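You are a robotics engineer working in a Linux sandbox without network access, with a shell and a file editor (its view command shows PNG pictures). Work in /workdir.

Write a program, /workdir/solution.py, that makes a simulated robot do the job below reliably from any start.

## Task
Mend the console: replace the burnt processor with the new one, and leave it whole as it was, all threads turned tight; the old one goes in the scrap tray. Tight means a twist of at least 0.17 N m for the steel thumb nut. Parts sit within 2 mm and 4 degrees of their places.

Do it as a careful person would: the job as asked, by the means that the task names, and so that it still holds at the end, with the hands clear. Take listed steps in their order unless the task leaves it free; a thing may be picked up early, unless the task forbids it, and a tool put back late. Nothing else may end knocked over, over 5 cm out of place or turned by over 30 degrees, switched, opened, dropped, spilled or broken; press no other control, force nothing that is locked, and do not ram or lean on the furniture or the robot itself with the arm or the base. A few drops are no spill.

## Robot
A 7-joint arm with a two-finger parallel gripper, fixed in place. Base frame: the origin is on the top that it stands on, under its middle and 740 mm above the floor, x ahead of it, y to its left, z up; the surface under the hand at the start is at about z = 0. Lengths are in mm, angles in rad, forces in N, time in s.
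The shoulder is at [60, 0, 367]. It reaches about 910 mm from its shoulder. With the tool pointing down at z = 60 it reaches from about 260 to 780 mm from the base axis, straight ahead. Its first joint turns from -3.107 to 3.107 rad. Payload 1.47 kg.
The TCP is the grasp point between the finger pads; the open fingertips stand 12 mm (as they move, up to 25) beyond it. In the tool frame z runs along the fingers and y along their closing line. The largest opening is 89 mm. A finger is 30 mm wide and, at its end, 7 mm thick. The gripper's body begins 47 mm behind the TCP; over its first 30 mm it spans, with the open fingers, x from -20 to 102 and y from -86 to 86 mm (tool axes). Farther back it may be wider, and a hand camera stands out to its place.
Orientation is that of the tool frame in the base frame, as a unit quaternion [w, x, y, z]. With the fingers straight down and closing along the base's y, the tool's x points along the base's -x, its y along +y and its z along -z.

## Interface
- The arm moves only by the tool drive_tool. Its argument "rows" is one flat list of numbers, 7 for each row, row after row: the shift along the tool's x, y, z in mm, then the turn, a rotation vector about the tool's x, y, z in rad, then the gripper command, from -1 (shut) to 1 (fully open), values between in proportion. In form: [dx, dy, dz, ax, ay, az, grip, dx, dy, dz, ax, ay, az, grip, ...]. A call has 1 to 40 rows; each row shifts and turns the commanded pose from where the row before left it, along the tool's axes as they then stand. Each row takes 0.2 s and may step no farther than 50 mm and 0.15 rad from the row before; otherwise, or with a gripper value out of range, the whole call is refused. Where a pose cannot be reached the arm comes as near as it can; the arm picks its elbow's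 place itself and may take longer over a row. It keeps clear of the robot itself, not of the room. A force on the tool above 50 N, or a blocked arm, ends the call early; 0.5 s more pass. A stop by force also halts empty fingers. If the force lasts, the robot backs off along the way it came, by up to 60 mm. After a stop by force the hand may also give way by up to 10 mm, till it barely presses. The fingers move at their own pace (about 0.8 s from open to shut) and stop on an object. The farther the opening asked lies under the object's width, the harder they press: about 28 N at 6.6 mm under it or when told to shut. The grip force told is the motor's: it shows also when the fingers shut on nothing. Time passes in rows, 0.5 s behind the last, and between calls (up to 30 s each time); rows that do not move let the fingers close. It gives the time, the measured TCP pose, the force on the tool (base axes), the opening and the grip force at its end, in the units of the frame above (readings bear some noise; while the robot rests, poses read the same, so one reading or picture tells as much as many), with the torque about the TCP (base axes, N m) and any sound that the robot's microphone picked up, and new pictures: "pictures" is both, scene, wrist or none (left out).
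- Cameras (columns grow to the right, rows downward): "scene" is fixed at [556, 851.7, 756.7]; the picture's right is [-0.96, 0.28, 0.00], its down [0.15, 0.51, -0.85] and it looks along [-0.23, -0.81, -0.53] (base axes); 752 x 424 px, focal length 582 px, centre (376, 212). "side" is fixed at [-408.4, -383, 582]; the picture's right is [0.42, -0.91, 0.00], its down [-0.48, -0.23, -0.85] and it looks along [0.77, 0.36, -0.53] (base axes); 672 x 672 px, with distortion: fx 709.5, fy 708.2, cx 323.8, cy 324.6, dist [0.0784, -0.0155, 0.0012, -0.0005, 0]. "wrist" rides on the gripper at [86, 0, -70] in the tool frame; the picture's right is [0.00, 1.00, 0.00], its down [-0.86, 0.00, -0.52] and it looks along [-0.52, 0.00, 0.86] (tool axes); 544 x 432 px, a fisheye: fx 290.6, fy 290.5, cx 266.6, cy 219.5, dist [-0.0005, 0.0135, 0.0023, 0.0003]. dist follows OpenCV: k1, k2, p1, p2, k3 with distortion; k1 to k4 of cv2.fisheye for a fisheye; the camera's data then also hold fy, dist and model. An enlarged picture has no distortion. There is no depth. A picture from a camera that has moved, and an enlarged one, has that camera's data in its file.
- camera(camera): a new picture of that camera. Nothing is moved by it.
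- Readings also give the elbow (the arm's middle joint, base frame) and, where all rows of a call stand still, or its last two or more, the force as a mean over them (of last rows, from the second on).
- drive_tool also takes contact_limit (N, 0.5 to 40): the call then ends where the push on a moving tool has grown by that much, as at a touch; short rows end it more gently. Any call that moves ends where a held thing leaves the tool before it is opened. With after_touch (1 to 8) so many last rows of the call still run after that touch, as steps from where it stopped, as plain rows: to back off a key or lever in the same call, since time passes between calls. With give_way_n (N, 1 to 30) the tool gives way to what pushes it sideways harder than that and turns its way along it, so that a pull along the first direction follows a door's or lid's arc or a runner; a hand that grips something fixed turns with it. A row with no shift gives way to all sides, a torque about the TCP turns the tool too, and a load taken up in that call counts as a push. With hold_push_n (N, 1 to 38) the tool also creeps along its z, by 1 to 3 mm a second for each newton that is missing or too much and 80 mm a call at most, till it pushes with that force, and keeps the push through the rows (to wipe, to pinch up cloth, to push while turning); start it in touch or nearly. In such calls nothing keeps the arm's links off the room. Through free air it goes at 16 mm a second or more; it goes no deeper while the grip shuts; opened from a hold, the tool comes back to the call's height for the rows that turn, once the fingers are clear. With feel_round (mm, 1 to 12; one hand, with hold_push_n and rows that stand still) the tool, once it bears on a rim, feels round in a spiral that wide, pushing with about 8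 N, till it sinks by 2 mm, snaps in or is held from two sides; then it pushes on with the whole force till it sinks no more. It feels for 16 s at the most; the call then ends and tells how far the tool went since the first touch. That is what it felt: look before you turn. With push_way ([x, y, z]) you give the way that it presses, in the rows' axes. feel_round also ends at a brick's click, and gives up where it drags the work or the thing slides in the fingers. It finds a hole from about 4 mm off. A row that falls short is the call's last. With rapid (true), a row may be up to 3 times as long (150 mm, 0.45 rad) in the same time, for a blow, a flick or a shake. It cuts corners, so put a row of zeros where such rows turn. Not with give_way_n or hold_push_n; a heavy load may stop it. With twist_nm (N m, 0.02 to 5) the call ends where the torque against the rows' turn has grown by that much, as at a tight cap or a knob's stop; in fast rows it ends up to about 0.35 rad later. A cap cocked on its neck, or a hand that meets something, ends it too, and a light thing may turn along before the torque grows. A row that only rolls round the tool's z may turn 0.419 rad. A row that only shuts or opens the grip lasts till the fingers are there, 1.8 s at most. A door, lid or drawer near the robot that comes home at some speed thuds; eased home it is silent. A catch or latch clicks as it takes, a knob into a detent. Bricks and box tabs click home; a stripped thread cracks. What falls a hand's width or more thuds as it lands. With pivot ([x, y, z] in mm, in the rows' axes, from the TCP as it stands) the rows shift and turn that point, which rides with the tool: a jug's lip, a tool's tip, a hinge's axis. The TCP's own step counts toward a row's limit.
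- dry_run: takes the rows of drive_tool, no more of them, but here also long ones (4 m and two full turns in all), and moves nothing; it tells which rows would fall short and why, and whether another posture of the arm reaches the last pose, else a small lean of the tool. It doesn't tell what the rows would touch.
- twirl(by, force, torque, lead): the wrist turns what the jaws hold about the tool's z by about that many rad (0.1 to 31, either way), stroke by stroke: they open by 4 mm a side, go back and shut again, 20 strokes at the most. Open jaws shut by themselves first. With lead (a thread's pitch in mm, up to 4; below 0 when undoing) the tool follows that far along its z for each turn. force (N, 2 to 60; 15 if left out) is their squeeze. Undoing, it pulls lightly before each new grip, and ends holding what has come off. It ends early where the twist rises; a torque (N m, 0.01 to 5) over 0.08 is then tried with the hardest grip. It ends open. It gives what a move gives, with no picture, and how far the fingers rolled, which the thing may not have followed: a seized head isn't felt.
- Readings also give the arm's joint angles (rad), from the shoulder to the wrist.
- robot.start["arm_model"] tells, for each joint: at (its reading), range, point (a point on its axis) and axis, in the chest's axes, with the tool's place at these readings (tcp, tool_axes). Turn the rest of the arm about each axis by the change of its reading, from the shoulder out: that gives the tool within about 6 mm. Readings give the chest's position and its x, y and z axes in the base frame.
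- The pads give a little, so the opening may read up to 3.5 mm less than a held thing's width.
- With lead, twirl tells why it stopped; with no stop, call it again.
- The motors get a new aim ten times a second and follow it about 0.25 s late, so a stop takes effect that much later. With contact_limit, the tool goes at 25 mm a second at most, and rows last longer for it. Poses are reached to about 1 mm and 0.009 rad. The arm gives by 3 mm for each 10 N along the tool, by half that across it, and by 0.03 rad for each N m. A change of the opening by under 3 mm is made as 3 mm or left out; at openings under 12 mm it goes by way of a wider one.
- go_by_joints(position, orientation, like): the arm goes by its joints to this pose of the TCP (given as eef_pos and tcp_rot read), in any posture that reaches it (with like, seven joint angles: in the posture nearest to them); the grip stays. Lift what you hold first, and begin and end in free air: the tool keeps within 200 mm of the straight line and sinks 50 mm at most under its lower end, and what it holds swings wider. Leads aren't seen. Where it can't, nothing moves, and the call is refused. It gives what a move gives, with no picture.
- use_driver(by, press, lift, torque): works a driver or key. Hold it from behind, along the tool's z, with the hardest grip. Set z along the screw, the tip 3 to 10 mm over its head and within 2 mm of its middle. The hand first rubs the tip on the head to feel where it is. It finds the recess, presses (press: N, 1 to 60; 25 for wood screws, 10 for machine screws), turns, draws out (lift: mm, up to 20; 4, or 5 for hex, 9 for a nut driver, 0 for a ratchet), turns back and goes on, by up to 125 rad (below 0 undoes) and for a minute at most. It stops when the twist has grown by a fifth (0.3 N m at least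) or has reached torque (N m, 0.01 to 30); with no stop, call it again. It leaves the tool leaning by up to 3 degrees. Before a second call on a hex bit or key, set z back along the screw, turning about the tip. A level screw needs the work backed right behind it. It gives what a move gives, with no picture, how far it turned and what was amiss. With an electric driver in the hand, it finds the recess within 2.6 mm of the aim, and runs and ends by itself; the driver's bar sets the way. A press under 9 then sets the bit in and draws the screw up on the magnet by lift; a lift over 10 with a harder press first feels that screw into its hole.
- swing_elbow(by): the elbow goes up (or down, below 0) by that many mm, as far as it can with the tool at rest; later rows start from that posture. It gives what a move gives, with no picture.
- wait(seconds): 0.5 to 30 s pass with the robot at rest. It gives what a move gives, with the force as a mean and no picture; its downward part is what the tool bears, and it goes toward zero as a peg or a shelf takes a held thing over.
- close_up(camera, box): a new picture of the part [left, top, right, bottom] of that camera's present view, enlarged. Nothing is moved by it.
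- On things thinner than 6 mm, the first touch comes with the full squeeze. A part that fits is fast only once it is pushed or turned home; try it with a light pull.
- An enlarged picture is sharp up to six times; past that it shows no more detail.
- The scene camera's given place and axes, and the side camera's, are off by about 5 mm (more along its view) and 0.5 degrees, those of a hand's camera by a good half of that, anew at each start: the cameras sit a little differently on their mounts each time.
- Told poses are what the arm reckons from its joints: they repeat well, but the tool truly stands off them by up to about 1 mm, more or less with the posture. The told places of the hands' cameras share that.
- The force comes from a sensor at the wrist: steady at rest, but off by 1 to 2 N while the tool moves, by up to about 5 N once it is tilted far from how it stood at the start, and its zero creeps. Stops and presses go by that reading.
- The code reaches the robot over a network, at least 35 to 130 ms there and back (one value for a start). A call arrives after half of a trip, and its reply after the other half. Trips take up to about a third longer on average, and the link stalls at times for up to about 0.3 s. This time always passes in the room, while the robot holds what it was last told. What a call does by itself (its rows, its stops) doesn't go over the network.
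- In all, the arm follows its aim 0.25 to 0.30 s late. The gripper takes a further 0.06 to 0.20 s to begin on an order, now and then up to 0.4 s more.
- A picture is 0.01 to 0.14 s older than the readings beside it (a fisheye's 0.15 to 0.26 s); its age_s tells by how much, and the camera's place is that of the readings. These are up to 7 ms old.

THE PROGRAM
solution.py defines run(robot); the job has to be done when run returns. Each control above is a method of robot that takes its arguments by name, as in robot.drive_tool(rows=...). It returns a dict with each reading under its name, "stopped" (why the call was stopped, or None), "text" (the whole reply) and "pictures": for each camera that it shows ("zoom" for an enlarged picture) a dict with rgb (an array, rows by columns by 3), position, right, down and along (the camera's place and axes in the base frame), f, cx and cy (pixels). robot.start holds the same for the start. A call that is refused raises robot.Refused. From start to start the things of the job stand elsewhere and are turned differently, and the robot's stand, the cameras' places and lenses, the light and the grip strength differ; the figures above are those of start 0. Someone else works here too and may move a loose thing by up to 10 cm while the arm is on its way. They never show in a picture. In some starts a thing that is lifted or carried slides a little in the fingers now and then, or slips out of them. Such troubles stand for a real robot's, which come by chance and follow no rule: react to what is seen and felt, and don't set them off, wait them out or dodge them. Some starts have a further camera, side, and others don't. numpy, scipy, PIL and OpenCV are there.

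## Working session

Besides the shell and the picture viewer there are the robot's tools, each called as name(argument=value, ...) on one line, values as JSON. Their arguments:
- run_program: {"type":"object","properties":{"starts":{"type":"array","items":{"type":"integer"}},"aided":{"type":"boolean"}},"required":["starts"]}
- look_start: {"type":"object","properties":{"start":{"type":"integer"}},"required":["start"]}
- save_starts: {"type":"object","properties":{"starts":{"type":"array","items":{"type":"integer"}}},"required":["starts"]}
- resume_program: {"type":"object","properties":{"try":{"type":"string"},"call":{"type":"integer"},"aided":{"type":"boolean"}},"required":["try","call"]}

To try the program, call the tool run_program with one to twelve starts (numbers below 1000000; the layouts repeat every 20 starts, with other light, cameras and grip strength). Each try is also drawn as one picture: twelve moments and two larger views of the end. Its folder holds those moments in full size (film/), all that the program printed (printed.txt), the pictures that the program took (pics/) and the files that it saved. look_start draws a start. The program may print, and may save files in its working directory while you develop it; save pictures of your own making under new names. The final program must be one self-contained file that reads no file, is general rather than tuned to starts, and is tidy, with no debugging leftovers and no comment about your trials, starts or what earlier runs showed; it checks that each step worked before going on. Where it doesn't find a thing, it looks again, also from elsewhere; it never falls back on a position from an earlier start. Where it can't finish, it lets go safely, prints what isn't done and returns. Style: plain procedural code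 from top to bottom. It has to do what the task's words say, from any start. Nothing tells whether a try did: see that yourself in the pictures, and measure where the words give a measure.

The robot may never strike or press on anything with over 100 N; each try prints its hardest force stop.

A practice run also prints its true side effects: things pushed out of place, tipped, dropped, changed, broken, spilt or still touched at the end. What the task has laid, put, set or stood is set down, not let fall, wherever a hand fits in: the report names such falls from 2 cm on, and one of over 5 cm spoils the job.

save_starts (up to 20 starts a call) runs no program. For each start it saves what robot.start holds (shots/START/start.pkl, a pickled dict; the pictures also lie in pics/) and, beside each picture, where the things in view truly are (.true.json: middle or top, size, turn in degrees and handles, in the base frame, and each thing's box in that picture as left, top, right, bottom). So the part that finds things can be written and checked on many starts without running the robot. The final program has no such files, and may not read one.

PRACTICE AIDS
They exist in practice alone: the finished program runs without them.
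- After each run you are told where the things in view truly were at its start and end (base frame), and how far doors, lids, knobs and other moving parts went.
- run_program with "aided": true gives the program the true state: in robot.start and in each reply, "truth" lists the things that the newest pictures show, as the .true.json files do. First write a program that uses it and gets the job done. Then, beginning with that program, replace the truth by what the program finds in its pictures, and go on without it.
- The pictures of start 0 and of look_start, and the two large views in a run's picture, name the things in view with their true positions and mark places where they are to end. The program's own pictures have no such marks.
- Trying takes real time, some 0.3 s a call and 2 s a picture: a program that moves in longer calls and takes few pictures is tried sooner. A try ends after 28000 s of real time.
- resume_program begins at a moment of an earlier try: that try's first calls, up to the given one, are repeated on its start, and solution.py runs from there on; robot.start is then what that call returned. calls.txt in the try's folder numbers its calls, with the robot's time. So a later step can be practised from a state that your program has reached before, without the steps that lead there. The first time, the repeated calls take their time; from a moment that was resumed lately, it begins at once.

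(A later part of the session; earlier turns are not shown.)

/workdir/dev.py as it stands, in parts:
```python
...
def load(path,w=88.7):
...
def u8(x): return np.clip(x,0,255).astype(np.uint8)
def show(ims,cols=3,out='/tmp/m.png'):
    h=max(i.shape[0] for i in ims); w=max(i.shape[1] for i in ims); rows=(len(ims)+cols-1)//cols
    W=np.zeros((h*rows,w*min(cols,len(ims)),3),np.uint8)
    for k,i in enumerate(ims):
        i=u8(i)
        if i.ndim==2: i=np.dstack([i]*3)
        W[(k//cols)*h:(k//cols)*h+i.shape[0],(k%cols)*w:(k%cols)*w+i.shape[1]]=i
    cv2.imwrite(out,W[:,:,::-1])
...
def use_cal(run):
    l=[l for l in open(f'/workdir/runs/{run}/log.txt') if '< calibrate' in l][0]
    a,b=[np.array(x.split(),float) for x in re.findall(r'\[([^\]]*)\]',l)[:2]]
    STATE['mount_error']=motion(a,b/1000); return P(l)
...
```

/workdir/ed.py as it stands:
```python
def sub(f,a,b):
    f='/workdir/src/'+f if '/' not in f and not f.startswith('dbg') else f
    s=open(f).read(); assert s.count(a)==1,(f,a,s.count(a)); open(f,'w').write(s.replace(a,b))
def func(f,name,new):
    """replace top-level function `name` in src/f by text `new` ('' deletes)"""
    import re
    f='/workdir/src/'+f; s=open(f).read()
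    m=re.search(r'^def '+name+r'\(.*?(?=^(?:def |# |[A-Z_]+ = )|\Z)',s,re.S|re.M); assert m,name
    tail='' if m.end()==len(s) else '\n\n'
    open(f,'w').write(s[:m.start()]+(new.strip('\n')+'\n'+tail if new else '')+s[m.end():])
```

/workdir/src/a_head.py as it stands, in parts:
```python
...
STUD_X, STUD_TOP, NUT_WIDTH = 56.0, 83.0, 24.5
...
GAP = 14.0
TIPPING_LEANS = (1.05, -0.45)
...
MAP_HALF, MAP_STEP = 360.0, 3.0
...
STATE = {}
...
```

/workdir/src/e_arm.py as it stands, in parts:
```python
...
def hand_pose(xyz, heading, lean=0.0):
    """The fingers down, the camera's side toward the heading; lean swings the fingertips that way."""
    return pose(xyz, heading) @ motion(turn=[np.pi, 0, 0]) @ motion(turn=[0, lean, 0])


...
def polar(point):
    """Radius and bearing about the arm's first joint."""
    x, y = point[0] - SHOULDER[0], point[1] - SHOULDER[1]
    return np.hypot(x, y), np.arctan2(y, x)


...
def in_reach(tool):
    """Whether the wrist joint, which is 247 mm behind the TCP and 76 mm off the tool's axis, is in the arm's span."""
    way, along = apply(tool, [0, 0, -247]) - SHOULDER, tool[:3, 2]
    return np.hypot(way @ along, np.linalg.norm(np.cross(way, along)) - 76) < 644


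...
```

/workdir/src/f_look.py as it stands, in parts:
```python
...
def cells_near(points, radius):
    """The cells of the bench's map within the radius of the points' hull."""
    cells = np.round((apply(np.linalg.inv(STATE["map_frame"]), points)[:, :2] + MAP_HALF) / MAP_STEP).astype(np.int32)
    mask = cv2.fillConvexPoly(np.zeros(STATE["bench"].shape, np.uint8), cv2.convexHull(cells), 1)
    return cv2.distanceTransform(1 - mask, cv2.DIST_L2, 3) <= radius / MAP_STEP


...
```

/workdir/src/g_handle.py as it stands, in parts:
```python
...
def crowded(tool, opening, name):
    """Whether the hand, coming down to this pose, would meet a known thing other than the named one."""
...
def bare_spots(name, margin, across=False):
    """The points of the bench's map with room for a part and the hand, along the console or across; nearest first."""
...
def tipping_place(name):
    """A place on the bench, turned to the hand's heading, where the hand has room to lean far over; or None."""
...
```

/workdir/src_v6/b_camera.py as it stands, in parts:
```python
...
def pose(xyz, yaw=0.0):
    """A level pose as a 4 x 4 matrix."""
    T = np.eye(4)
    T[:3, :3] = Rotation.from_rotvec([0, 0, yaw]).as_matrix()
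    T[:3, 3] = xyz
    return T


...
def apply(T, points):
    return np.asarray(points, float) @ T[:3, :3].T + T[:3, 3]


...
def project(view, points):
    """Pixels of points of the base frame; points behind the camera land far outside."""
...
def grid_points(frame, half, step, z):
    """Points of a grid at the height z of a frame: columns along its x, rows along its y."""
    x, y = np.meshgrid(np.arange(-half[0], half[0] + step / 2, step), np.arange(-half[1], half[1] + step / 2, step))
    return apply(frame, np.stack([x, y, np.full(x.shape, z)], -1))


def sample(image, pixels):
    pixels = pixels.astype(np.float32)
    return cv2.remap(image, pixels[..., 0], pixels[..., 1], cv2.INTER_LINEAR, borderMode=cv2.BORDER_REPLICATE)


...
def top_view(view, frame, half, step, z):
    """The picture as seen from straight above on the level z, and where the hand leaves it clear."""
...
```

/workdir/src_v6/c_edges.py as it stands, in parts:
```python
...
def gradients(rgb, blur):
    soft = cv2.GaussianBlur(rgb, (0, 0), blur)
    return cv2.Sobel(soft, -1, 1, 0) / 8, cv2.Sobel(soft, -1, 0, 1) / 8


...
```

```bash
cd /workdir && for s in 140 141 142 143 146 147 155 157; do echo "== $s"; grep -E "REAL|SETUP|> tip|TIPPED|out of reach|Stuck|tipping_place" runs/029_start$s/log.txt | cut -c1-190; done
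```

```text
== 140
 164  286.3 SETUP
 164  286.3 < tipping_place first nut = P(327.8,172.7,0.0 y118.8 t0.0) 
 176  311.0 > tip P(327.1,171.8,0.0 y118.8 t0.0)
 201  352.7 TIPPED j[2.4, 0.4, -1.5, 2.7, -0.1, 0.6, -1.1] T[326.0, 173.0, 7.0]y-75.0t180 T[281.0, -177.0, 76.0]y-135.0t0
 223  390.9 REAL
 223  390.9 .< tipping_place first nut = P(327.8,172.7,0.0 y118.8 t0.0) 
 235  413.6 .> tip P(329.4,172.9,0.0 y118.8 t0.0)
 260  456.5 .TIPPED j[2.5, -0.7, -1.6, 2.6, -1.2, 1.2, -0.3] T[325.0, 176.0, 7.0]y80.0t0 T[281.0, -177.0, 76.0]y-135.0t0
 279  489.4 SETUP
 279  489.4 < tipping_place first nut = P(420.4,2.5,0.0 y-56.9 t0.0) 
 291  514.0 > tip P(420.9,2.2,0.0 y-56.9 t0.0)
 318  560.0 TIPPED j[-0.8, 0.9, 0.9, 1.7, 2.8, -1.1, -2.0] T[420.0, 6.0, 7.0]y77.0t180 T[281.0, -177.0, 76.0]y-135.0t0
 340  600.2 REAL
 340  600.2 .< tipping_place first nut = P(420.4,2.5,0.0 y-56.9 t0.0) 
 352  627.9 .> tip P(420.7,2.4,0.0 y-56.9 t0.0)
 382  677.9 .TIPPED j[-0.9, 1.0, 0.9, 1.7, 2.7, -1.1, -2.0] T[418.0, 1.0, 7.0]y112.0t0 T[281.0, -177.0, 76.0]y-135.0t0
 404  717.9 SETUP
 404  717.9 < tipping_place first nut = P(488.3,10.7,0.0 y-27.2 t0.0) 
 416  740.7 > tip P(489.2,10.8,0.0 y-27.2 t0.0)
 443  784.8 TIPPED j[0.9, 1.0, -1.2, 1.8, 0.9, 1.5, -0.2] T[490.0, 12.0, 7.0]y82.0t180 T[281.0, -177.0, 76.0]y-135.0t0
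 465  821.0 REAL
 465  821.0 .< tipping_place first nut = P(488.3,10.7,0.0 y-27.2 t0.0) 
 477  843.6 .> tip P(489.2,11.4,0.0 y-27.2 t0.0)
 500  879.7 .TIPPED j[2.0, 1.5, -1.0, 2.5, 2.6, 0.2, -0.7] T[505.0, 3.0, 7.0]y117.0t0 T[281.0, -177.0, 76.0]y-135.0t0
== 141
 173  296.8 SETUP
 173  296.8 < tipping_place first nut = P(584.7,-192.6,0.0 y-20.2 t0.0) 
 185  317.9 > tip P(585.7,-193.9,0.0 y-20.2 t0.0)
 215  363.9 TIPPED j[-0.6, 1.1, 0.4, 1.0, -0.3, 1.6, 0.1] T[580.0, -190.0, 7.0]y115.0t180 T[474.0, -324.0, 76.0]y-180.0t0
 230  389.4 REAL
 230  389.4 .< tipping_place first nut = P(578.7,-192.7,0.0 y-20.4 t0.0) 
 242  410.4 .> tip P(577.6,-192.2,0.0 y-20.4 t0.0)
 272  457.1 .TIPPED j[-0.6, 1.0, 0.4, 1.1, -0.3, 1.6, 0.1] T[579.0, -193.0, 7.0]y23.0t0 T[474.0, -324.0, 76.0]y-180.0t0
 285  479.8 SETUP
 285  479.8 < tipping_place first nut = P(626.7,-192.6,0.0 y-18.8 t0.0) 
 297  500.8 > tip P(626.6,-191.1,0.0 y-18.8 t0.0)
 311  526.9 .! drive_tool {'contact_limit': 3} [643.0, -196.4, 29.5] w24.6 F[-0.7, -0.6, 3.8] j[0.1 0. ] out of reach, approached as far as the arm can: row 12 (row 12: the arm is stretched;
 314  530.1 ! drive_tool {'contact_limit': 6} [643.0, -195.5, 29.0] w31.6 F[0.2, -0.3, 1.2] j[0.1 0. ] out of reach, approached as far as the arm can: row 1 (row 1: the arm is stretched; sho
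 318  534.4 ! drive_tool {} [642.5, -195.8, 48.7] w24.2 F[-0.1, -0.1, -0.7] j[0.1 0. ] out of reach, approached as far as the arm can: row 4 (row 4: the arm is stretched; short by 4.0 mm and
 323  538.6 TIPPED j[-0.3, 1.3, 0.1, 0.6, -0.1, 1.7, 0.0] T[612.0, -193.0, 7.0]y-4.0t0 T[474.0, -324.0, 76.0]y-180.0t0
 343  568.5 SETUP
 343  568.5 < tipping_place first nut = P(626.7,-192.6,0.0 y-18.8 t0.0) 
 355  589.3 > tip P(627.5,-193.6,0.0 y-18.8 t0.0)
 375  619.0 ! drive_tool {'contact_limit': 6} [642.1, -198.8, 29.7] w31.6 F[-0.2, -0.6, -0.1] j[-0.2 -0. ] out of reach, approached as far as the arm can: row 1 (row 1: the arm is stretched;
 379  623.6 ! drive_tool {} [642.5, -199.1, 48.8] w24.6 F[-0.4, -0.5, -0.3] j[-0.1 -0. ] out of reach, approached as far as the arm can: row 4 (row 4: the arm is stretched; short by 5.0 mm a
 384  628.0 TIPPED j[-0.3, 1.2, -0.2, 0.6, 0.1, 1.7, -0.0] T[608.0, -195.0, 7.0]y-4.0t0 T[474.0, -324.0, 76.0]y-180.0t0
 404  658.0 SETUP
 404  658.0 < tipping_place first nut = P(626.7,-192.6,0.0 y-18.8 t0.0) 
 416  679.1 > tip P(626.7,-192.3,0.0 y-18.8 t0.0)
 443  723.1 TIPPED j[-0.2, 1.2, -0.5, 0.6, 0.4, 1.7, -0.1] T[626.0, -192.0, 7.0]y176.0t180 T[474.0, -324.0, 76.0]y-180.0t0
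 463  752.4 REAL
 463  752.4 .< tipping_place first nut = P(626.7,-192.6,0.0 y-18.8 t0.0) 
 475  773.2 .> tip P(625.5,-192.1,0.0 y-18.8 t0.0)
 494  805.0 .! drive_tool {'contact_limit': 6} [641.4, -198.7, 29.1] w31.6 F[-1.7, -1.7, 5.7] j[-0.3 -0.1] out of reach, approached as far as the arm can: row 1 (row 1: the arm is stretched;
 498  809.2 .! drive_tool {} [640.8, -197.3, 47.5] w24.6 F[0.0, -0.3, 0.0] j[-0.2 -0. ] out of reach, approached as far as the arm can: row 4 (row 4: the arm is stretched; short by 4.0 mm an
 503  814.4 .TIPPED j[-0.3, 1.3, -0.1, 0.6, 0.1, 1.7, -0.0] T[632.0, -172.0, 12.0]y68.0t90 T[474.0, -324.0, 76.0]y-180.0t0
== 142
 171  286.3 SETUP
 171  286.3 < tipping_place first nut = P(166.8,555.2,0.0 y79.1 t0.0) 
 183  307.7 > tip P(165.1,554.9,0.0 y79.1 t0.0)
 208  349.0 TIPPED j[1.2, 1.1, 0.5, 0.9, -0.4, 1.6, 0.2] T[165.0, 557.0, 7.0]y-171.0t180 T[324.0, 374.0, 76.0]y-90.0t0
 228  378.4 REAL
 228  378.4 .< tipping_place first nut = P(166.8,555.2,0.0 y79.1 t0.0) 
 240  399.2 .> tip P(166.5,555.9,0.0 y79.1 t0.0)
 265  439.6 .TIPPED j[1.2, 1.1, 0.5, 0.9, -0.4, 1.6, 0.2] T[167.0, 561.0, 7.0]y146.0t0 T[324.0, 374.0, 76.0]y-90.0t0
 278  462.1 SETUP
 278  462.1 < tipping_place first nut = P(136.9,507.1,0.0 y110.0 t0.0) 
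 290  482.9 > tip P(136.4,507.0,0.0 y110.0 t0.0)
 315  523.8 TIPPED j[1.2, 0.8, 0.5, 1.4, -0.5, 1.4, -0.1] T[137.0, 508.0, 7.0]y-115.0t180 T[324.0, 374.0, 76.0]y-90.0t0
 335  553.0 REAL
 335  553.0 .< tipping_place first nut = P(136.9,507.1,0.0 y110.0 t0.0) 
 347  574.2 .> tip P(138.1,508.0,0.0 y110.0 t0.0)
 372  615.5 .TIPPED j[1.3, 0.8, 0.3, 1.4, -0.4, 1.4, -0.2] T[137.0, 511.0, 7.0]y92.0t0 T[324.0, 374.0, 76.0]y-90.0t0
 385  637.3 SETUP
 385  637.3 < tipping_place first nut = P(137.1,459.1,0.0 y109.1 t0.0) 
 397  658.1 > tip P(137.9,459.3,0.0 y109.1 t0.0)
 427  704.4 TIPPED j[1.0, 0.7, 0.6, 1.7, -0.6, 1.3, -0.0] T[139.0, 459.0, 7.0]y-54.0t180 T[324.0, 374.0, 76.0]y-90.0t0
 444  730.5 REAL
 444  730.5 .< tipping_place first nut = P(137.1,459.1,0.0 y109.1 t0.0) 
 456  751.5 .> tip P(136.7,457.7,0.0 y109.1 t0.0)
 486  797.9 .TIPPED j[1.0, 0.7, 0.6, 1.7, -0.6, 1.3, -0.0] T[136.0, 461.0, 7.0]y72.0t0 T[324.0, 374.0, 76.0]y-90.0t0
== 143
 166  294.4 SETUP
 166  294.4 < tipping_place first nut = P(474.7,16.6,0.0 y-55.0 t0.0) 
 178  319.5 > tip P(474.5,15.5,0.0 y-55.0 t0.0)
 208  365.0 TIPPED j[-0.8, 1.2, 1.1, 1.5, 2.5, -1.3, -1.8] T[472.0, 15.0, 12.0]y35.0t90 T[316.0, -142.0, 76.0]y-135.0t0
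 209  367.1 ...! drive_tool {} [486.0, -1.9, 376.5] w38.0 F[0.5, -0.1, 0.2] j[ 0.8 -2.1] out of reach, approached as far as the arm can: row 6 (row 6: joint 5, 6 at its end (1 is at the shou
    raise Stuck(f"the {name} was not found")
<run_path>.Stuck: the first nut was not found
== 146
 171  302.3 SETUP
 171  302.3 < tipping_place first nut = P(569.3,314.7,0.0 y31.7 t0.0) 
 183  323.7 > tip P(568.8,314.1,0.0 y31.7 t0.0)
 208  367.2 TIPPED j[0.7, 1.2, -0.4, 0.7, 0.3, 1.7, -0.1] T[566.0, 314.0, 7.0]y-162.0t180 T[635.0, 177.0, 76.0]y-135.0t0
 223  392.2 REAL
 223  392.2 .< tipping_place first nut = P(569.3,314.7,0.0 y31.7 t0.0) 
 235  413.3 .> tip P(569.9,314.1,0.0 y31.7 t0.0)
 250  439.6 .! drive_tool {'contact_limit': 6} [584.1, 322.8, 28.9] w31.5 F[0.1, -0.1, -0.4] j[-0.2 -0.1] out of reach, approached as far as the arm can: row 1 (row 1: the arm is stretched; 
 258  446.9 .TIPPED j[0.6, 1.2, -0.2, 0.6, 0.2, 1.7, -0.1] T[568.0, 313.0, 14.0]y164.0t115 T[635.0, 177.0, 76.0]y-135.0t0
 271  469.9 REAL
 271  469.9 .< tipping_place first nut = P(514.2,344.6,0.0 y37.2 t0.0) 
 283  490.8 .> tip P(514.5,344.8,0.0 y37.2 t0.0)
 308  533.7 .TIPPED j[0.8, 1.1, -0.4, 0.9, 0.3, 1.6, -0.1] T[513.0, 346.0, 7.0]y44.0t0 T[635.0, 177.0, 76.0]y-135.0t0
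 323  559.1 SETUP
 323  559.1 < tipping_place first nut = P(514.2,344.6,0.0 y37.2 t0.0) 
 335  579.8 > tip P(514.3,345.4,0.0 y37.2 t0.0)
 360  623.6 TIPPED j[0.9, 1.1, -0.5, 0.9, 0.4, 1.7, -0.2] T[512.0, 342.0, 7.0]y-127.0t180 T[635.0, 177.0, 76.0]y-135.0t0
 377  651.6 REAL
 377  651.6 .< tipping_place first nut = P(514.2,344.6,0.0 y37.2 t0.0) 
 389  672.5 .> tip P(515.3,345.0,0.0 y37.2 t0.0)
 414  715.5 .TIPPED j[0.9, 1.2, -0.5, 0.8, 0.4, 1.7, -0.2] T[517.0, 346.0, 7.0]y26.0t0 T[635.0, 177.0, 76.0]y-135.0t0
 434  746.3 SETUP
 434  746.3 < tipping_place first nut = P(518.5,348.8,0.0 y37.3 t0.0) 
 446  768.7 > tip P(516.5,347.9,0.0 y37.3 t0.0)
 448  775.6 ! drive_tool {'contact_limit': 5} [505.6, 340.8, 80.7] w34.0 F[0.2, 0.3, -0.1] j[-1.1 -1.6] out of reach, approached as far as the arm can: row 14 (row 14: the arm would meet the
 451  778.3 TIPPED j[2.0, 1.3, -1.2, 2.3, 2.9, 0.8, -1.7] T[516.0, 348.0, 7.0]y20.0t0 T[635.0, 177.0, 76.0]y-135.0t0
== 147
 161  281.1 SETUP
 161  281.1 < tipping_place first nut = P(181.4,558.1,0.0 y77.7 t0.0) 
 173  302.8 > tip P(180.9,557.7,0.0 y77.7 t0.0)
 202  348.1 TIPPED j[1.2, 1.1, 0.4, 0.9, -0.3, 1.7, 0.1] T[183.0, 553.0, 7.0]y-149.0t180 T[324.0, 374.0, 76.0]y-90.0t0
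 222  378.5 REAL
 222  378.5 .< tipping_place first nut = P(181.4,558.1,0.0 y77.7 t0.0) 
 234  399.3 .> tip P(181.7,557.5,0.0 y77.7 t0.0)
 257  434.9 .TIPPED j[1.9, 0.9, -0.6, 2.4, -0.1, -1.1, 0.5] T[186.0, 574.0, 7.0]y123.0t0 T[324.0, 374.0, 76.0]y-90.0t0
 270  459.5 SETUP
 270  459.5 < tipping_place first nut = P(115.5,588.3,0.0 y84.6 t0.0) 
 282  480.7 > tip P(115.4,589.2,0.0 y84.6 t0.0)
 284  488.7 ! drive_tool {'contact_limit': 5} [114.1, 575.6, 61.9] w34.4 F[0.1, -0.3, 1.1] j[1.1 1.7] out of reach, approached as far as the arm can: row 18 (row 18: joint 5 at its end (1 is
 287  491.6 TIPPED j[0.1, 1.4, 1.2, 2.3, -2.8, 0.8, 1.6] T[115.0, 588.0, 7.0]y118.0t0 T[324.0, 374.0, 76.0]y-90.0t0
 304  524.6 SETUP
 304  524.6 < tipping_place first nut = P(115.5,588.3,0.0 y84.6 t0.0) 
 316  544.7 > tip P(115.8,589.8,0.0 y84.6 t0.0)
 345  592.6 TIPPED j[1.5, 1.2, -0.0, 0.7, 0.0, 1.7, -0.0] T[114.0, 587.0, 7.0]y-138.0t180 T[324.0, 374.0, 76.0]y-90.0t0
 365  621.9 REAL
 365  621.9 .< tipping_place first nut = P(115.5,588.3,0.0 y84.6 t0.0) 
 377  642.0 .> tip P(114.5,587.2,0.0 y84.6 t0.0)
 391  665.9 ..! drive_tool {'contact_limit': 3} [115.3, 604.1, 45.5] w23.9 F[0.3, -0.5, -0.2] j[-0.1 -0. ] out of reach, approached as far as the arm can: row 1 (row 1: the arm is stretched;
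 394  668.9 .! drive_tool {'contact_limit': 6} [115.5, 604.1, 39.2] w31.3 F[-0.2, 0.1, 0.3] j[-0.1 -0. ] out of reach, approached as far as the arm can: row 3 (row 3: the arm is stretched; s
 402  677.0 .TIPPED j[1.5, 1.2, -0.0, 0.6, 0.0, 1.7, -0.0] T[136.0, 635.0, 7.0]y154.0t180 T[324.0, 374.0, 76.0]y-90.0t0
 422  706.0 REAL
 422  706.0 .< tipping_place first nut = P(97.7,642.4,0.0 y172.6 t0.0) 
 434  733.7 .> tip P(97.8,642.7,0.0 y172.6 t0.0)
 462  778.2 .TIPPED j[0.7, 1.4, 1.0, 1.2, 0.1, 1.2, -1.9] T[77.0, 641.0, 7.0]y-75.0t0 T[324.0, 374.0, 76.0]y-90.0t0
== 155
 171  299.1 SETUP
 171  299.1 < tipping_place first nut = None 
== 157
 171  304.3 SETUP
 171  304.3 < tipping_place first nut = P(511.2,62.0,0.0 y-49.5 t0.0) 
 183  329.1 > tip P(509.9,61.6,0.0 y-49.5 t0.0)
 208  376.4 TIPPED j[-0.5, 1.2, 0.9, 1.2, 2.7, -1.3, -2.0] T[509.0, 60.0, 12.0]y113.0t174 T[352.0, -106.0, 76.0]y-135.0t0
 209  378.4 ...! drive_tool {} [522.3, 43.9, 327.1] w38.0 F[-0.3, 0.0, -0.5] j[ 0.6 -2.1] out of reach, approached as far as the arm can: row 5 (row 5: joint 5, 6 at its end (1 is at the sho
 229  413.7 REAL
 229  413.7 .< tipping_place first nut = P(511.2,62.0,0.0 y-49.5 t0.0) 
 241  438.4 .> tip P(512.1,62.3,0.0 y-49.5 t0.0)
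 264  478.7 .TIPPED j[0.8, 0.9, -0.0, 2.1, 1.7, -1.0, -0.2] T[525.0, 46.0, 7.0]y42.0t0 T[352.0, -106.0, 76.0]y-135.0t0
 286  523.0 SETUP
 286  523.0 < tipping_place first nut = P(379.7,261.5,0.0 y125.2 t0.0) 
 298  550.0 > tip P(381.0,263.1,0.0 y125.2 t0.0)
 328  601.3 TIPPED j[1.5, 0.3, -0.6, 2.3, -0.4, 0.7, -1.0] T[380.0, 265.0, 7.0]y-70.0t180 T[352.0, -106.0, 76.0]y-135.0t0
 348  633.7 REAL
 348  633.7 .< tipping_place first nut = None 
    _log("REAL"); turn_over(robot, name)
    raise Stuck(f"there was no room to turn the {name} over")
<run_path>.Stuck: there was no room to turn the first nut over
```

```bash
cd /workdir && cat > e9.py <<'EOF'
import sys; sys.path.insert(0,'/workdir')
from ed import *
func('src/g_handle.py','tipping_place','''def tipping_place(name):
    """A place on the bench, turned to the hand's heading, where the hand has room to lean far over; or None."""
    spots = [spot for spot in apply(STATE["map_frame"], bare_spots(name, 4)[::3]) if polar(spot)[0] < 570]
    for turn, spot in product((0, 0.35, -0.35, 0.7, -0.7, 1.1, -1.1, 1.5, -1.5), spots):
        T = pose(spot, polar(spot)[1] + turn)
        swept = apply(T, [(x, side * y, 0) for x, y in ((-300, 65), (-50, 86), (115, 30)) for side in (1, -1)])
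        tools = [T @ hand_pose([0, 0, 28], 0, lean) for lean in TIPPING_LEANS]
        if polar(apply(T, [-250, 0, 0]))[0] > 230 and STATE["low"][cells_near(swept, 0)].all():
            if all(in_reach(tool) and not crowded(tool, NUT_WIDTH + GAP, name) for tool in tools):
                return T
    return None
''')
EOF
cat ed.py; python3 e9.py && timeout 560 python3 tip_test.py 1
```

```text
def sub(f,a,b):
    f='/workdir/src/'+f if '/' not in f and not f.startswith('dbg') else f
    s=open(f).read(); assert s.count(a)==1,(f,a,s.count(a)); open(f,'w').write(s.replace(a,b))
def func(f,name,new):
    """replace top-level function `name` in src/f by text `new` ('' deletes)"""
    import re
    f='/workdir/src/'+f; s=open(f).read()
    m=re.search(r'^def '+name+r'\(.*?(?=^(?:def |# |[A-Z_]+ = )|\Z)',s,re.S|re.M); assert m,name
    tail='' if m.end()==len(s) else '\n\n'
    open(f,'w').write(s[:m.start()]+(new.strip('\n')+'\n'+tail if new else '')+s[m.end():])Traceback (most recent call last):
  File "/workdir/e9.py", line 3, in <module>
    func('src/g_handle.py','tipping_place','''def tipping_place(name):
    ~~~~^^^^^^^^^^^^^^^^^^^^^^^^^^^^^^^^^^^^^^^^^^^^^^^^^^^^^^^^^^^^^^
        """A place on the bench, turned to the hand's heading, where the hand has room to lean far over; or None."""
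        ^^^^^^^^^^^^^^^^^^^^^^^^^^^^^^^^^^^^^^^^^^^^^^^^^^^^^^^^^^^^^^^^^^^^^^^^^^^^^^^^^^^^^^^^^^^^^^^^^^^^^^^^^^^^
    ...<8 lines>...
        return None
        ^^^^^^^^^^^
    ''')
    ^^^^
  File "/workdir/ed.py", line 7, in func
    f='/workdir/src/'+f; s=open(f).read()
                           ~~~~^^^
FileNotFoundError: [Errno 2] No such file or directory: '/workdir/src/src/g_handle.py'
```

```bash
cd /workdir && sed -i "s#func('src/g_handle.py'#func('g_handle.py'#" e9.py && python3 e9.py && timeout 560 python3 tip_test.py 1
```

```text
16 176 (array([322., 240.]), 356, np.float64(0.7)) 0.7s
12 172 (array([ 531., -192.]), 508, np.float64(0.0)) 0.0s
9 169 (array([548., 283.]), 564, np.float64(0.0)) 0.0s
6 166 (array([557., 277.]), 569, np.float64(0.0)) 0.0s
5 165 (array([ 236., -452.]), 485, np.float64(0.0)) 0.0s
3 163 (array([450.,  50.]), 393, np.float64(-0.7)) 0.4s
18 158 (array([ 229., -203.]), 264, np.float64(1.1)) 0.5s
17 157 (array([324., 240.]), 357, np.float64(0.7)) 0.6s
11 151 (array([458.,  50.]), 401, np.float64(-0.7)) 0.3s
8 148 (array([ -15., -271.]), 281, np.float64(1.5)) 0.7s
0 140 (array([444.,  29.]), 385, np.float64(-0.7)) 0.3s
2 162 (array([184., 539.]), 553, np.float64(0.0)) 0.3s
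1 161 (array([ 524., -186.]), 500, np.float64(0.0)) 0.1s
19 159 (array([463., 105.]), 417, np.float64(-0.7)) 0.4s
15 155 (array([440., 330.]), 504, np.float64(0.0)) 0.0s
14 154 (array([510., 239.]), 510, np.float64(0.0)) 0.0s
13 153 (array([466., 105.]), 419, np.float64(-0.7)) 0.7s
10 150 (array([ 543., -190.]), 519, np.float64(0.0)) 0.1s
7 147 (array([181., 540.]), 553, np.float64(0.0)) 0.3s
4 144 (array([503., 238.]), 503, np.float64(0.0)) 0.1s
```

View /tmp/m.png

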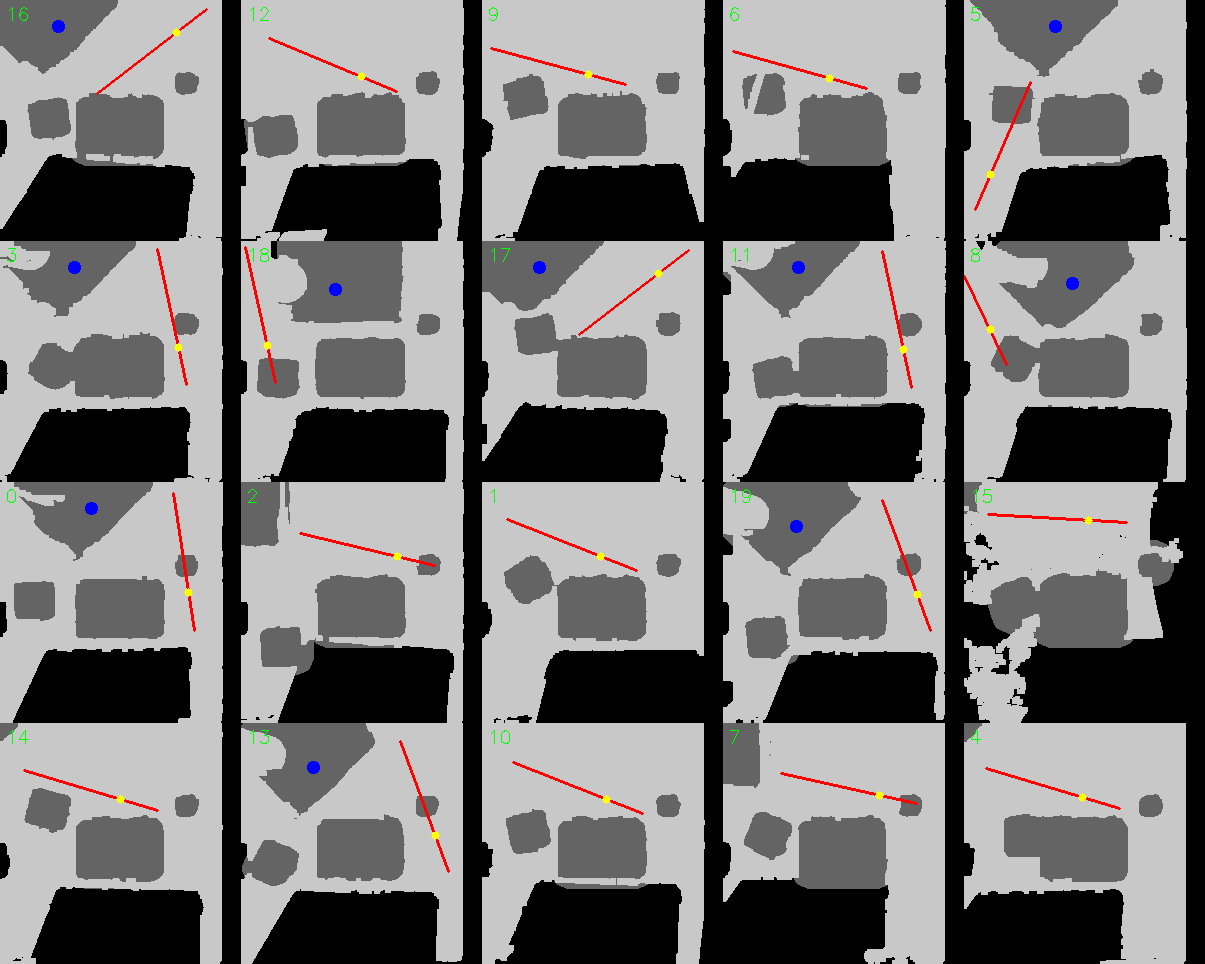

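```bash
cd /workdir && cat dev.py; grep -n "survey\|spot_in" runs/029_start155/log.txt | head; ls runs/029_start155/pics | head -30; sed -n 1,129p src/b_camera.py
```

```text
import glob,json,time,pickle,sys
for _f in sorted(glob.glob('/workdir/src/[a-h]_*.py')): exec(compile(open(_f).read(),_f,'exec'))
STATE['mount_error']=np.eye(4)
def load(path,w=88.7):
    p=json.load(open(path[:-4]+'.json'))
    for k in('position','right','down','along'): p[k]=np.array(p[k],float)
    p['rgb']=cv2.imread(path)[:,:,::-1].copy()
    hand=p.get('model')=='fisheye' or (p['rgb'].shape[1]==544)
    v=make_view(p,hand); v['path']=path
    v['hand']=[]
    if hand:
        v['tool']=v['told']@np.linalg.inv(MOUNT); v['hand']=[(hand_boxes(w),v['tool'])]
    return v
_s=np.sin(np.radians(31.2)); _c=np.cos(np.radians(31.2))
MOUNT=np.array([[0,-_c,-_s,86.2],[1,0,0,0],[0,-_s,_c,-69.8],[0,0,0,1.]])
def truth(s):
    th={}
    for f in sorted(glob.glob(f'/workdir/shots/{s%20}/pics/*.true.json')):
        for t in json.load(open(f))['things']:
            if 'centre' in t or 'top' in t: th.setdefault(t['name'],t)
    return th
def true_console(s):
    f=truth(s)['cooling fan']; return pose([*f['centre'][:2],0],np.radians(f['yaw']+180))
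def u8(x): return np.clip(x,0,255).astype(np.uint8)
def show(ims,cols=3,out='/tmp/m.png'):
    h=max(i.shape[0] for i in ims); w=max(i.shape[1] for i in ims); rows=(len(ims)+cols-1)//cols
    W=np.zeros((h*rows,w*min(cols,len(ims)),3),np.uint8)
    for k,i in enumerate(ims):
        i=u8(i)
        if i.ndim==2: i=np.dstack([i]*3)
        W[(k//cols)*h:(k//cols)*h+i.shape[0],(k%cols)*w:(k%cols)*w+i.shape[1]]=i
    cv2.imwrite(out,W[:,:,::-1])
def gridview(v,T,half,step,z,tick=10):
    im=top_view(v,T,half,step,z)[0][::-1].copy()
    for x in range(-int(half[0]//tick)*tick,int(half[0])+1,tick):
        for y in range(-int(half[1]//tick)*tick,int(half[1]//tick)*tick+1,tick):
            c=(int(round((x+half[0])/step)),im.shape[0]-1-int(round((y+half[1])/step)))
            cv2.drawMarker(im,c,(255,0,0) if x and y else (255,255,0),cv2.MARKER_CROSS,5)
    return im
def pic(run,n,w=88.7): return load(glob.glob(f'/workdir/runs/{run}*/pics/{n:03d}_[zw]*.png')[0],w)

def draw(v,items,k=1.5,reach=0.8,crop=None):
    im=cv2.resize(u8(v['rgb']),None,fx=k,fy=k,interpolation=cv2.INTER_CUBIC)
    for it in items:
        sh,T=it[:2]; cov=it[2] if len(it)>2 else ()
        m=match_edges(v,sh,T,reach,cov); at=project(v,apply(T,sh['edges'][m['index'],:3]))
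        g=np.full(len(at),9.); g[m['found']]=np.abs(edge_gaps(m,sh,T))
        for p,e,s in zip(at,g,m['per_mm']):
            cv2.circle(im,tuple(int(x) for x in ((p+.5)*k-.5)*16),16,(0,255,255) if e<max(.9,.5*s) else (255,0,255),-1,cv2.LINE_AA,4)
    return im if crop is None else im[int(crop[1]*k):int(crop[3]*k),int(crop[0]*k):int(crop[2]*k)]
def handmask(v,k=1):
    h,w=v['rgb'].shape[:2]; u,vv=np.meshgrid(np.arange(0,w,2),np.arange(0,h,2))
    T=camera_pose(v); P=apply(T,np.stack([(u-v['cx'])/v['f'],(vv-v['cy'])/v['f'],np.ones(u.shape)],-1).reshape(-1,3)*400)
    m=cv2.resize(behind(v,P,v['hand']).reshape(u.shape).astype(np.uint8),(w,h)); im=cv2.convertScaleAbs(v['rgb'],alpha=1.6,beta=20)
    im[cv2.morphologyEx(m,cv2.MORPH_GRADIENT,np.ones((2,2)))>0]=(255,0,0); return im
import re
def picfiles(run):
    d=glob.glob(f'/workdir/runs/{run}')[0]
    calls=[int(l.split()[0]) for l in open(d+'/calls.txt') if l.split()[-1] in('close_up','camera')]
    files=[f for f in sorted(glob.glob(d+'/pics/*.png'),key=lambda f:int(f.split('/')[-1].split('_')[0])) if '/000_' not in f]
    return dict(zip(calls,files))
def picc(run,call,w=88.7):
    m=picfiles(run); return load(m[max(c for c in m if c<=call)],w)
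def use_cal(run):
    l=[l for l in open(f'/workdir/runs/{run}/log.txt') if '< calibrate' in l][0]
    a,b=[np.array(x.split(),float) for x in re.findall(r'\[([^\]]*)\]',l)[:2]]
    STATE['mount_error']=motion(a,b/1000); return P(l)
def P(l):
    x,y,z,yw=map(float,re.search(r'P\(([-\d.]+),([-\d.]+),([-\d.]+) y([-\d.]+)',l).groups()); return pose([x,y,z],np.radians(yw))
STATE['cast']=np.ones(3)
_picc=picc
def picc(run,call,w=88.7):
    m=picfiles(run); wide=[f for c,f in m.items() if c<=call and 'wrist' in f]
    load(wide[-1] if wide else f'/workdir/runs/{run}/pics/000_wrist.png'); return _picc(run,call,w)
6:  17   52.8 > survey 
8:  22   84.4 .< spot_in new processor = P(663.7,369.9,10.0 y44.6 t0.0) 
9:  22   84.4 .< spot_in tray = None 
11:  27   91.8 .< spot_in tray = P(457.2,12.2,-0.0 y61.0 t0.0) 
12:  30   95.7 < survey  = None 
000_scene.json
000_scene.png
000_side.json
000_side.png
000_wrist.json
000_wrist.png
007_zoom.json
007_zoom.png
011_zoom.json
011_zoom.png
015_zoom.json
015_zoom.png
019_zoom.json
019_zoom.png
023_zoom.json
023_zoom.png
027_wrist.json
027_wrist.png
029_zoom.json
029_zoom.png
033_wrist.json
033_wrist.png
035_zoom.json
035_zoom.png
039_wrist.json
039_wrist.png
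043_zoom.json
043_zoom.png
045_zoom.json
045_zoom.png
# ---------------------------------------------------------------- poses and cameras

def wrap(angle, period=2 * np.pi):
    return (angle + period / 2) % period - period / 2


def pose(xyz, yaw=0.0):
    """A level pose as a 4 x 4 matrix."""
    T = np.eye(4)
    T[:3, :3] = Rotation.from_rotvec([0, 0, yaw]).as_matrix()
    T[:3, 3] = xyz
    return T


def raised(T, by):
    return pose([0, 0, by]) @ T


def motion(shift=(0, 0, 0), turn=(0, 0, 0)):
    T = np.eye(4)
    T[:3, :3] = Rotation.from_rotvec(turn).as_matrix()
    T[:3, 3] = shift
    return T


def yaw_of(T):
    return np.arctan2(T[1, 0], T[0, 0])


def tilt_of(T):
    return np.arccos(np.clip(T[2, 2], -1, 1))


def distance(A, B):
    """How far apart two poses lie, seen from above."""
    return np.linalg.norm(A[:2, 3] - B[:2, 3])


def apply(T, points):
    return np.asarray(points, float) @ T[:3, :3].T + T[:3, 3]


def make_view(picture, on_hand):
    """A picture with its told camera pose, balanced so that its greyish parts are a middle grey.

    An enlarged picture may show too little grey, so it takes its colour cast from the last whole one.
    """
    rgb = picture["rgb"].astype(np.float32)
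    few = rgb[::4, ::4].reshape(-1, 3)
    greyish = few[(few.min(1) > 0.75 * few.max(1)) & (few.max(1) > 70)]
    grey = np.median(greyish, 0) if len(greyish) > 0.03 * len(few) else np.full(3, 140.0)
    if picture.get("model") == "fisheye":
        STATE["cast"] = grey / grey.mean()
    rgb *= 140 / (grey.mean() * STATE["cast"] if on_hand else grey)
    T = np.eye(4)
    axes = np.column_stack([picture["right"], picture["down"], picture["along"]])
    T[:3, :3] = Rotation.from_matrix(axes).as_matrix()
    T[:3, 3] = picture["position"]
    return dict(picture, rgb=rgb, told=T, on_hand=on_hand, hand=[])


def camera_pose(view):
    return view["told"] @ STATE["mount_error"] if view["on_hand"] else view["told"]


def project(view, points):
    """Pixels of points of the base frame; points behind the camera land far outside."""
    local = apply(np.linalg.inv(camera_pose(view)), points)
    depth = np.maximum(local[..., 2], 1e-3)
    x, y = local[..., 0] / depth, local[..., 1] / depth
    r2 = x * x + y * y
    k = view.get("dist")
    if view.get("model") == "fisheye":
        r = np.sqrt(r2) + 1e-9
        t = np.arctan(r)
        scale = t * (1 + k[0] * t ** 2 + k[1] * t ** 4 + k[2] * t ** 6 + k[3] * t ** 8) / r
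        x, y = x * scale, y * scale
    elif k is not None:
        r2 = np.minimum(r2, 1.5)
        scale = 1 + k[0] * r2 + k[1] * r2 ** 2 + k[4] * r2 ** 3
        x, y = (x * scale + 2 * k[2] * x * y + k[3] * (r2 + 2 * x * x),
                y * scale + k[2] * (r2 + 2 * y * y) + 2 * k[3] * x * y)
    pixels = np.stack([view["f"] * x + view["cx"], view.get("fy", view["f"]) * y + view["cy"]], -1)
    pixels[local[..., 2] < 1] = -1e4
    return np.clip(pixels, -1e4, 1e4)


def grid_points(frame, half, step, z):
    """Points of a grid at the height z of a frame: columns along its x, rows along its y."""
    x, y = np.meshgrid(np.arange(-half[0], half[0] + step / 2, step), np.arange(-half[1], half[1] + step / 2, step))
    return apply(frame, np.stack([x, y, np.full(x.shape, z)], -1))


def sample(image, pixels):
    pixels = pixels.astype(np.float32)
    return cv2.remap(image, pixels[..., 0], pixels[..., 1], cv2.INTER_LINEAR, borderMode=cv2.BORDER_REPLICATE)


def inside(view, pixels):
    height, width = view["rgb"].shape[:2]
    return (pixels[..., 0] > 2) & (pixels[..., 0] < width - 3) & (pixels[..., 1] > 2) & (pixels[..., 1] < height - 3)


def behind(view, points, bodies):
    """Which points the camera sees only through a box of the bodies, each a pair of boxes and their pose."""
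    covered = np.zeros(len(points), bool)
    for boxes, T in bodies:
        back = np.linalg.inv(T)
        start = apply(back, points)[:, None]
        ray = apply(back, camera_pose(view)[:3, 3]) - start + 1e-9
        ray /= np.linalg.norm(ray, axis=2, keepdims=True)
        a, b = (boxes[:, 0::2] - start) / ray, (boxes[:, 1::2] - start) / ray
        covered |= (np.maximum(a, b).min(2) > np.maximum(np.minimum(a, b).max(2), 0) + 0.6).any(1)
    return covered


def top_view(view, frame, half, step, z):
    """The picture as seen from straight above on the level z, and where the hand leaves it clear."""
    points = grid_points(frame, half, step, z)
    pixels = project(view, points)
    few = cv2.resize(points, (100, 100))
    hidden = behind(view, few.reshape(-1, 3), view["hand"]).reshape(100, 100).astype(np.float32)
    return sample(view["rgb"], pixels), inside(view, pixels) & (cv2.resize(hidden, points.shape[1::-1]) < 0.1)


def has_colour(rgb, colour):
    hue, spread, least, most = COLOURS[colour]
    hsv = cv2.cvtColor(cv2.GaussianBlur(rgb, (0, 0), 0.8) / 255, cv2.COLOR_RGB2HSV)
    return (np.abs(wrap(hsv[..., 0] - hue, 360)) <= spread) & (hsv[..., 1] >= least) & (hsv[..., 1] <= most)
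```

```bash
cd /workdir && cat > t1.py <<'EOF'
exec(open('/workdir/dev.py').read())
run='029_start155'; C=use_cal(run); STATE['map_frame']=C
ims=[]
for n in (27,33,39):
    v=load(f'/workdir/runs/{run}/pics/{n:03d}_wrist.png')
    half=(MAP_HALF,MAP_HALF)
    rgb,seen=top_view(v,C,half,MAP_STEP,0)
    gx,gy=gradients(np.log(rgb+10),0.8); smooth=np.hypot(gx,gy).max(2)<0.03
    grey=(rgb.min(2)>0.86*rgb.max(2))&(rgb.mean(2)>70)&(rgb.mean(2)<200)
    raw=cv2.imread(v['path'])[:,:,::-1]
    print(STATE['cast'],np.median(raw.reshape(-1,3),0))
    R=lambda x: cv2.resize(u8(x),(400,400),interpolation=cv2.INTER_NEAREST)[::-1]
    ims+=[cv2.resize(raw,(400,318)),R(rgb*seen[...,None]),R(np.dstack([smooth*255,grey*255,seen*255]))]
show(ims,3)
EOF
python3 t1.py
```

```text
[0.8719512 1.0243902 1.1036586] [118. 146. 168.]
[0.8694158 1.024055  1.1065292] [ 98. 120. 139.]
[0.8592777 1.0236613 1.117061 ] [105. 128. 147.]
```

View /tmp/m.png

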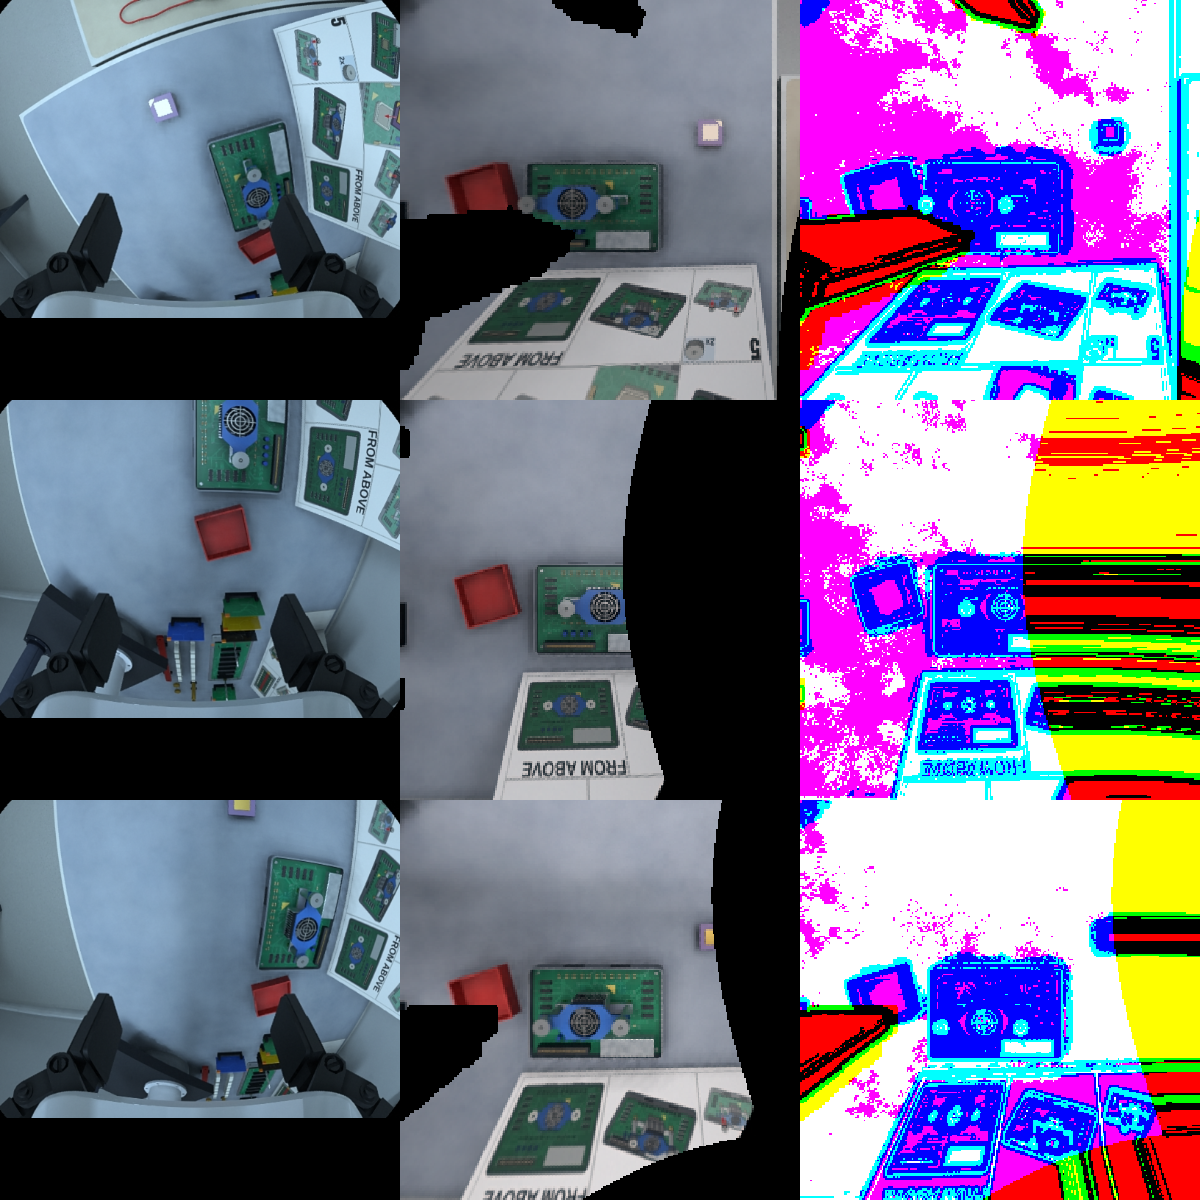

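```bash
cd /workdir && cat > t2.py <<'EOF'
exec(open('/workdir/dev.py').read())
import os
seen=set(); out=[]
for d in sorted(glob.glob('/workdir/runs/0[12]*_start*'))[::-1]:
    s=int(d.split('start')[1])
    if s in seen or not os.path.exists(d+'/state.pkl'): continue
    S=pickle.load(open(d+'/state.pkl','rb'))
    ws=[f for f in sorted(glob.glob(d+'/pics/*_wrist.png')) if '/000_' not in f][:3]
    if len(ws)<3: continue
    seen.add(s); STATE['mount_error']=S['mount_error']
    v=load(ws[2]); raw=cv2.imread(ws[2])[:,:,::-1].astype(np.float32)
    P_=grid_points(S['map_frame']@pose([60,130,0]),(60,40),5,0); px=project(v,P_)
    c=np.median(sample(raw,px).reshape(-1,3),0); b=c/STATE['cast']
    out.append((c.min()/c.max(),s,c,b.min()/b.max(),S['bench'].sum()))
for o in sorted(out,key=lambda o:o[0])[:14]+sorted(out,key=lambda o:o[0])[-4:]: print(f"{o[0]:.2f}",o[1],o[2],f"{o[3]:.2f}",o[4])
print(len(out), sorted(round(float(o[3]),2) for o in out)[:15]); print(sorted((int(o[4]),o[1]) for o in out)[:10])
print(min(o[2].mean() for o in out),max(o[2].mean() for o in out))
EOF
python3 t2.py
```

```text
0.67 155 [105.375   131.93164 157.39648] 0.87 22966
0.85 74 [126.79297 142.34375 148.71875] 0.96 33724
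0.86 152 [ 97.359375 107.78906  113.13672 ] 0.93 33172
0.86 28 [117.63672 126.66992 136.44434] 0.92 26553
0.87 151 [159.40527 172.34766 183.64062] 0.98 28865
0.87 77 [128.8457  138.13086 147.57031] 0.98 27586
0.88 20 [146.13672 138.5625  128.9375 ] 0.98 28297
0.88 120 [130.19336 138.08789 147.19727] 0.99 27999
0.89 25 [137.06445 144.96875 154.6875 ] 0.99 28317
0.89 66 [117.875   124.99609 132.3125 ] 0.96 32726
0.89 146 [132.9375  142.02734 149.15234] 0.94 32417
0.89 48 [170.19336 181.21875 190.46875] 0.96 26740
0.90 54 [113.60254 119.59375 126.81543] 0.93 33549
0.90 162 [123.75    127.      138.10938] 0.93 31229
0.99 56 [126.57715 125.63574 126.00391] 0.98 26696
0.99 58 [110.09375 110.15625 110.84375] 0.96 26156
1.00 123 [134.57422 133.96875 134.21875] 0.97 29009
1.00 86 [140.86719 140.70996 140.9375 ] 0.98 32355
105 [0.87, 0.92, 0.93, 0.93, 0.93, 0.93, 0.93, 0.94, 0.94, 0.94, 0.94, 0.94, 0.94, 0.94, 0.94]
[(22966, 155), (26032, 38), (26076, 158), (26156, 58), (26191, 78), (26252, 138), (26405, 53), (26553, 28), (26559, 36), (26637, 88)]
102.70963 184.11719
```

```bash
cd /workdir
cat > e10.py <<'EOF'
import sys; sys.path.insert(0,'/workdir')
from ed import *
sub('b_camera.py','''    few = rgb[::4, ::4].reshape(-1, 3)
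    greyish = few[(few.min(1) > 0.75 * few.max(1)) & (few.max(1) > 70)]
    grey = np.median(greyish, 0) if len(greyish) > 0.03 * len(few) else np.full(3, 140.0)
''','''    few, grey = rgb[::4, ::4].reshape(-1, 3), 140 * (STATE["cast"] if on_hand else np.ones(3))
    for likeness in (0.55, 0.7, 0.8) if picture.get("model") == "fisheye" or not on_hand else (0.75,):
        greyish = few[((few / grey).min(1) > likeness * (few / grey).max(1)) & (few.max(1) > 70)]
        grey = np.median(greyish, 0) if len(greyish) > 0.03 * len(few) else grey
''')
EOF
grep -n "cast" src/*.py; ls shots | head -50; cat tcal.py | head -40
```

```text
src/b_camera.py:46:    An enlarged picture may show too little grey, so it takes its colour cast from the last whole one.
src/b_camera.py:53:        STATE["cast"] = grey / grey.mean()
src/b_camera.py:54:    rgb *= 140 / (grey.mean() * STATE["cast"] if on_hand else grey)
0
1
10
11
12
13
14
15
16
17
18
19
2
3
4
5
6
7
8
9
exec(open('dev.py').read())
rng=np.random.default_rng(int(sys.argv[1]))
runs=sorted(glob.glob('/workdir/runs/0[12][049]_start*')+glob.glob('/workdir/runs/022*'))
runs=[r for r in runs if "121" not in r and "/010" not in r][int(sys.argv[1])%2::2]
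rng.shuffle(runs)
t0=time.time()
for d in runs:
    if time.time()-t0>500: break
    run=d.split('/')[-1]
    try: C=use_cal(run)
    except Exception as e: continue
    M=STATE['mount_error'].copy()
    load(d+'/pics/000_wrist.png')
    zs=[f for f in sorted(glob.glob(d+'/pics/0[0-3]*_zoom.png'))][:5]
    want=motion(rng.normal(0,1,3)*[4,4,0]+[0,0,rng.choice([-1,1])*rng.uniform(8,17)],rng.normal(0,0.01,3))
    vs=[load(f) for f in zs]
    for v in vs: v['told']=v['told']@M@np.linalg.inv(want)
    STATE.update(mount_error=np.eye(4),places={},seated=set(),held=None)
    t=time.time()
    T=console_in(vs[0],pose([*C[:2,3]+rng.normal(0,10,2),0]),180,np.arange(0,2*np.pi,0.05))
    if T is None: print(run,'NOT FOUND',np.round(want[:3,3])); continue
    t1=time.time()-t
    STATE['places']['console']=pose([*T[:2,3],0],yaw_of(T))
    STATE["seated"] = {"fan", "heat sink", "burnt processor", *NUTS}
    STATE["places"].update({name: place_of(name) for name in STATE["seated"]})
    ok=fit_mount(vs[1:])
    E=np.linalg.inv(want)@STATE['mount_error']
    print(run,ok,np.round(want[:3,3]),'err',np.round(E[:3,3],2),np.round(Rotation.from_matrix(E[:3,:3]).as_rotvec()*1000,1),round(distance(place_of('console'),C),2),f'{t1:.1f} {time.time()-t-t1:.1f}',flush=True)
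```

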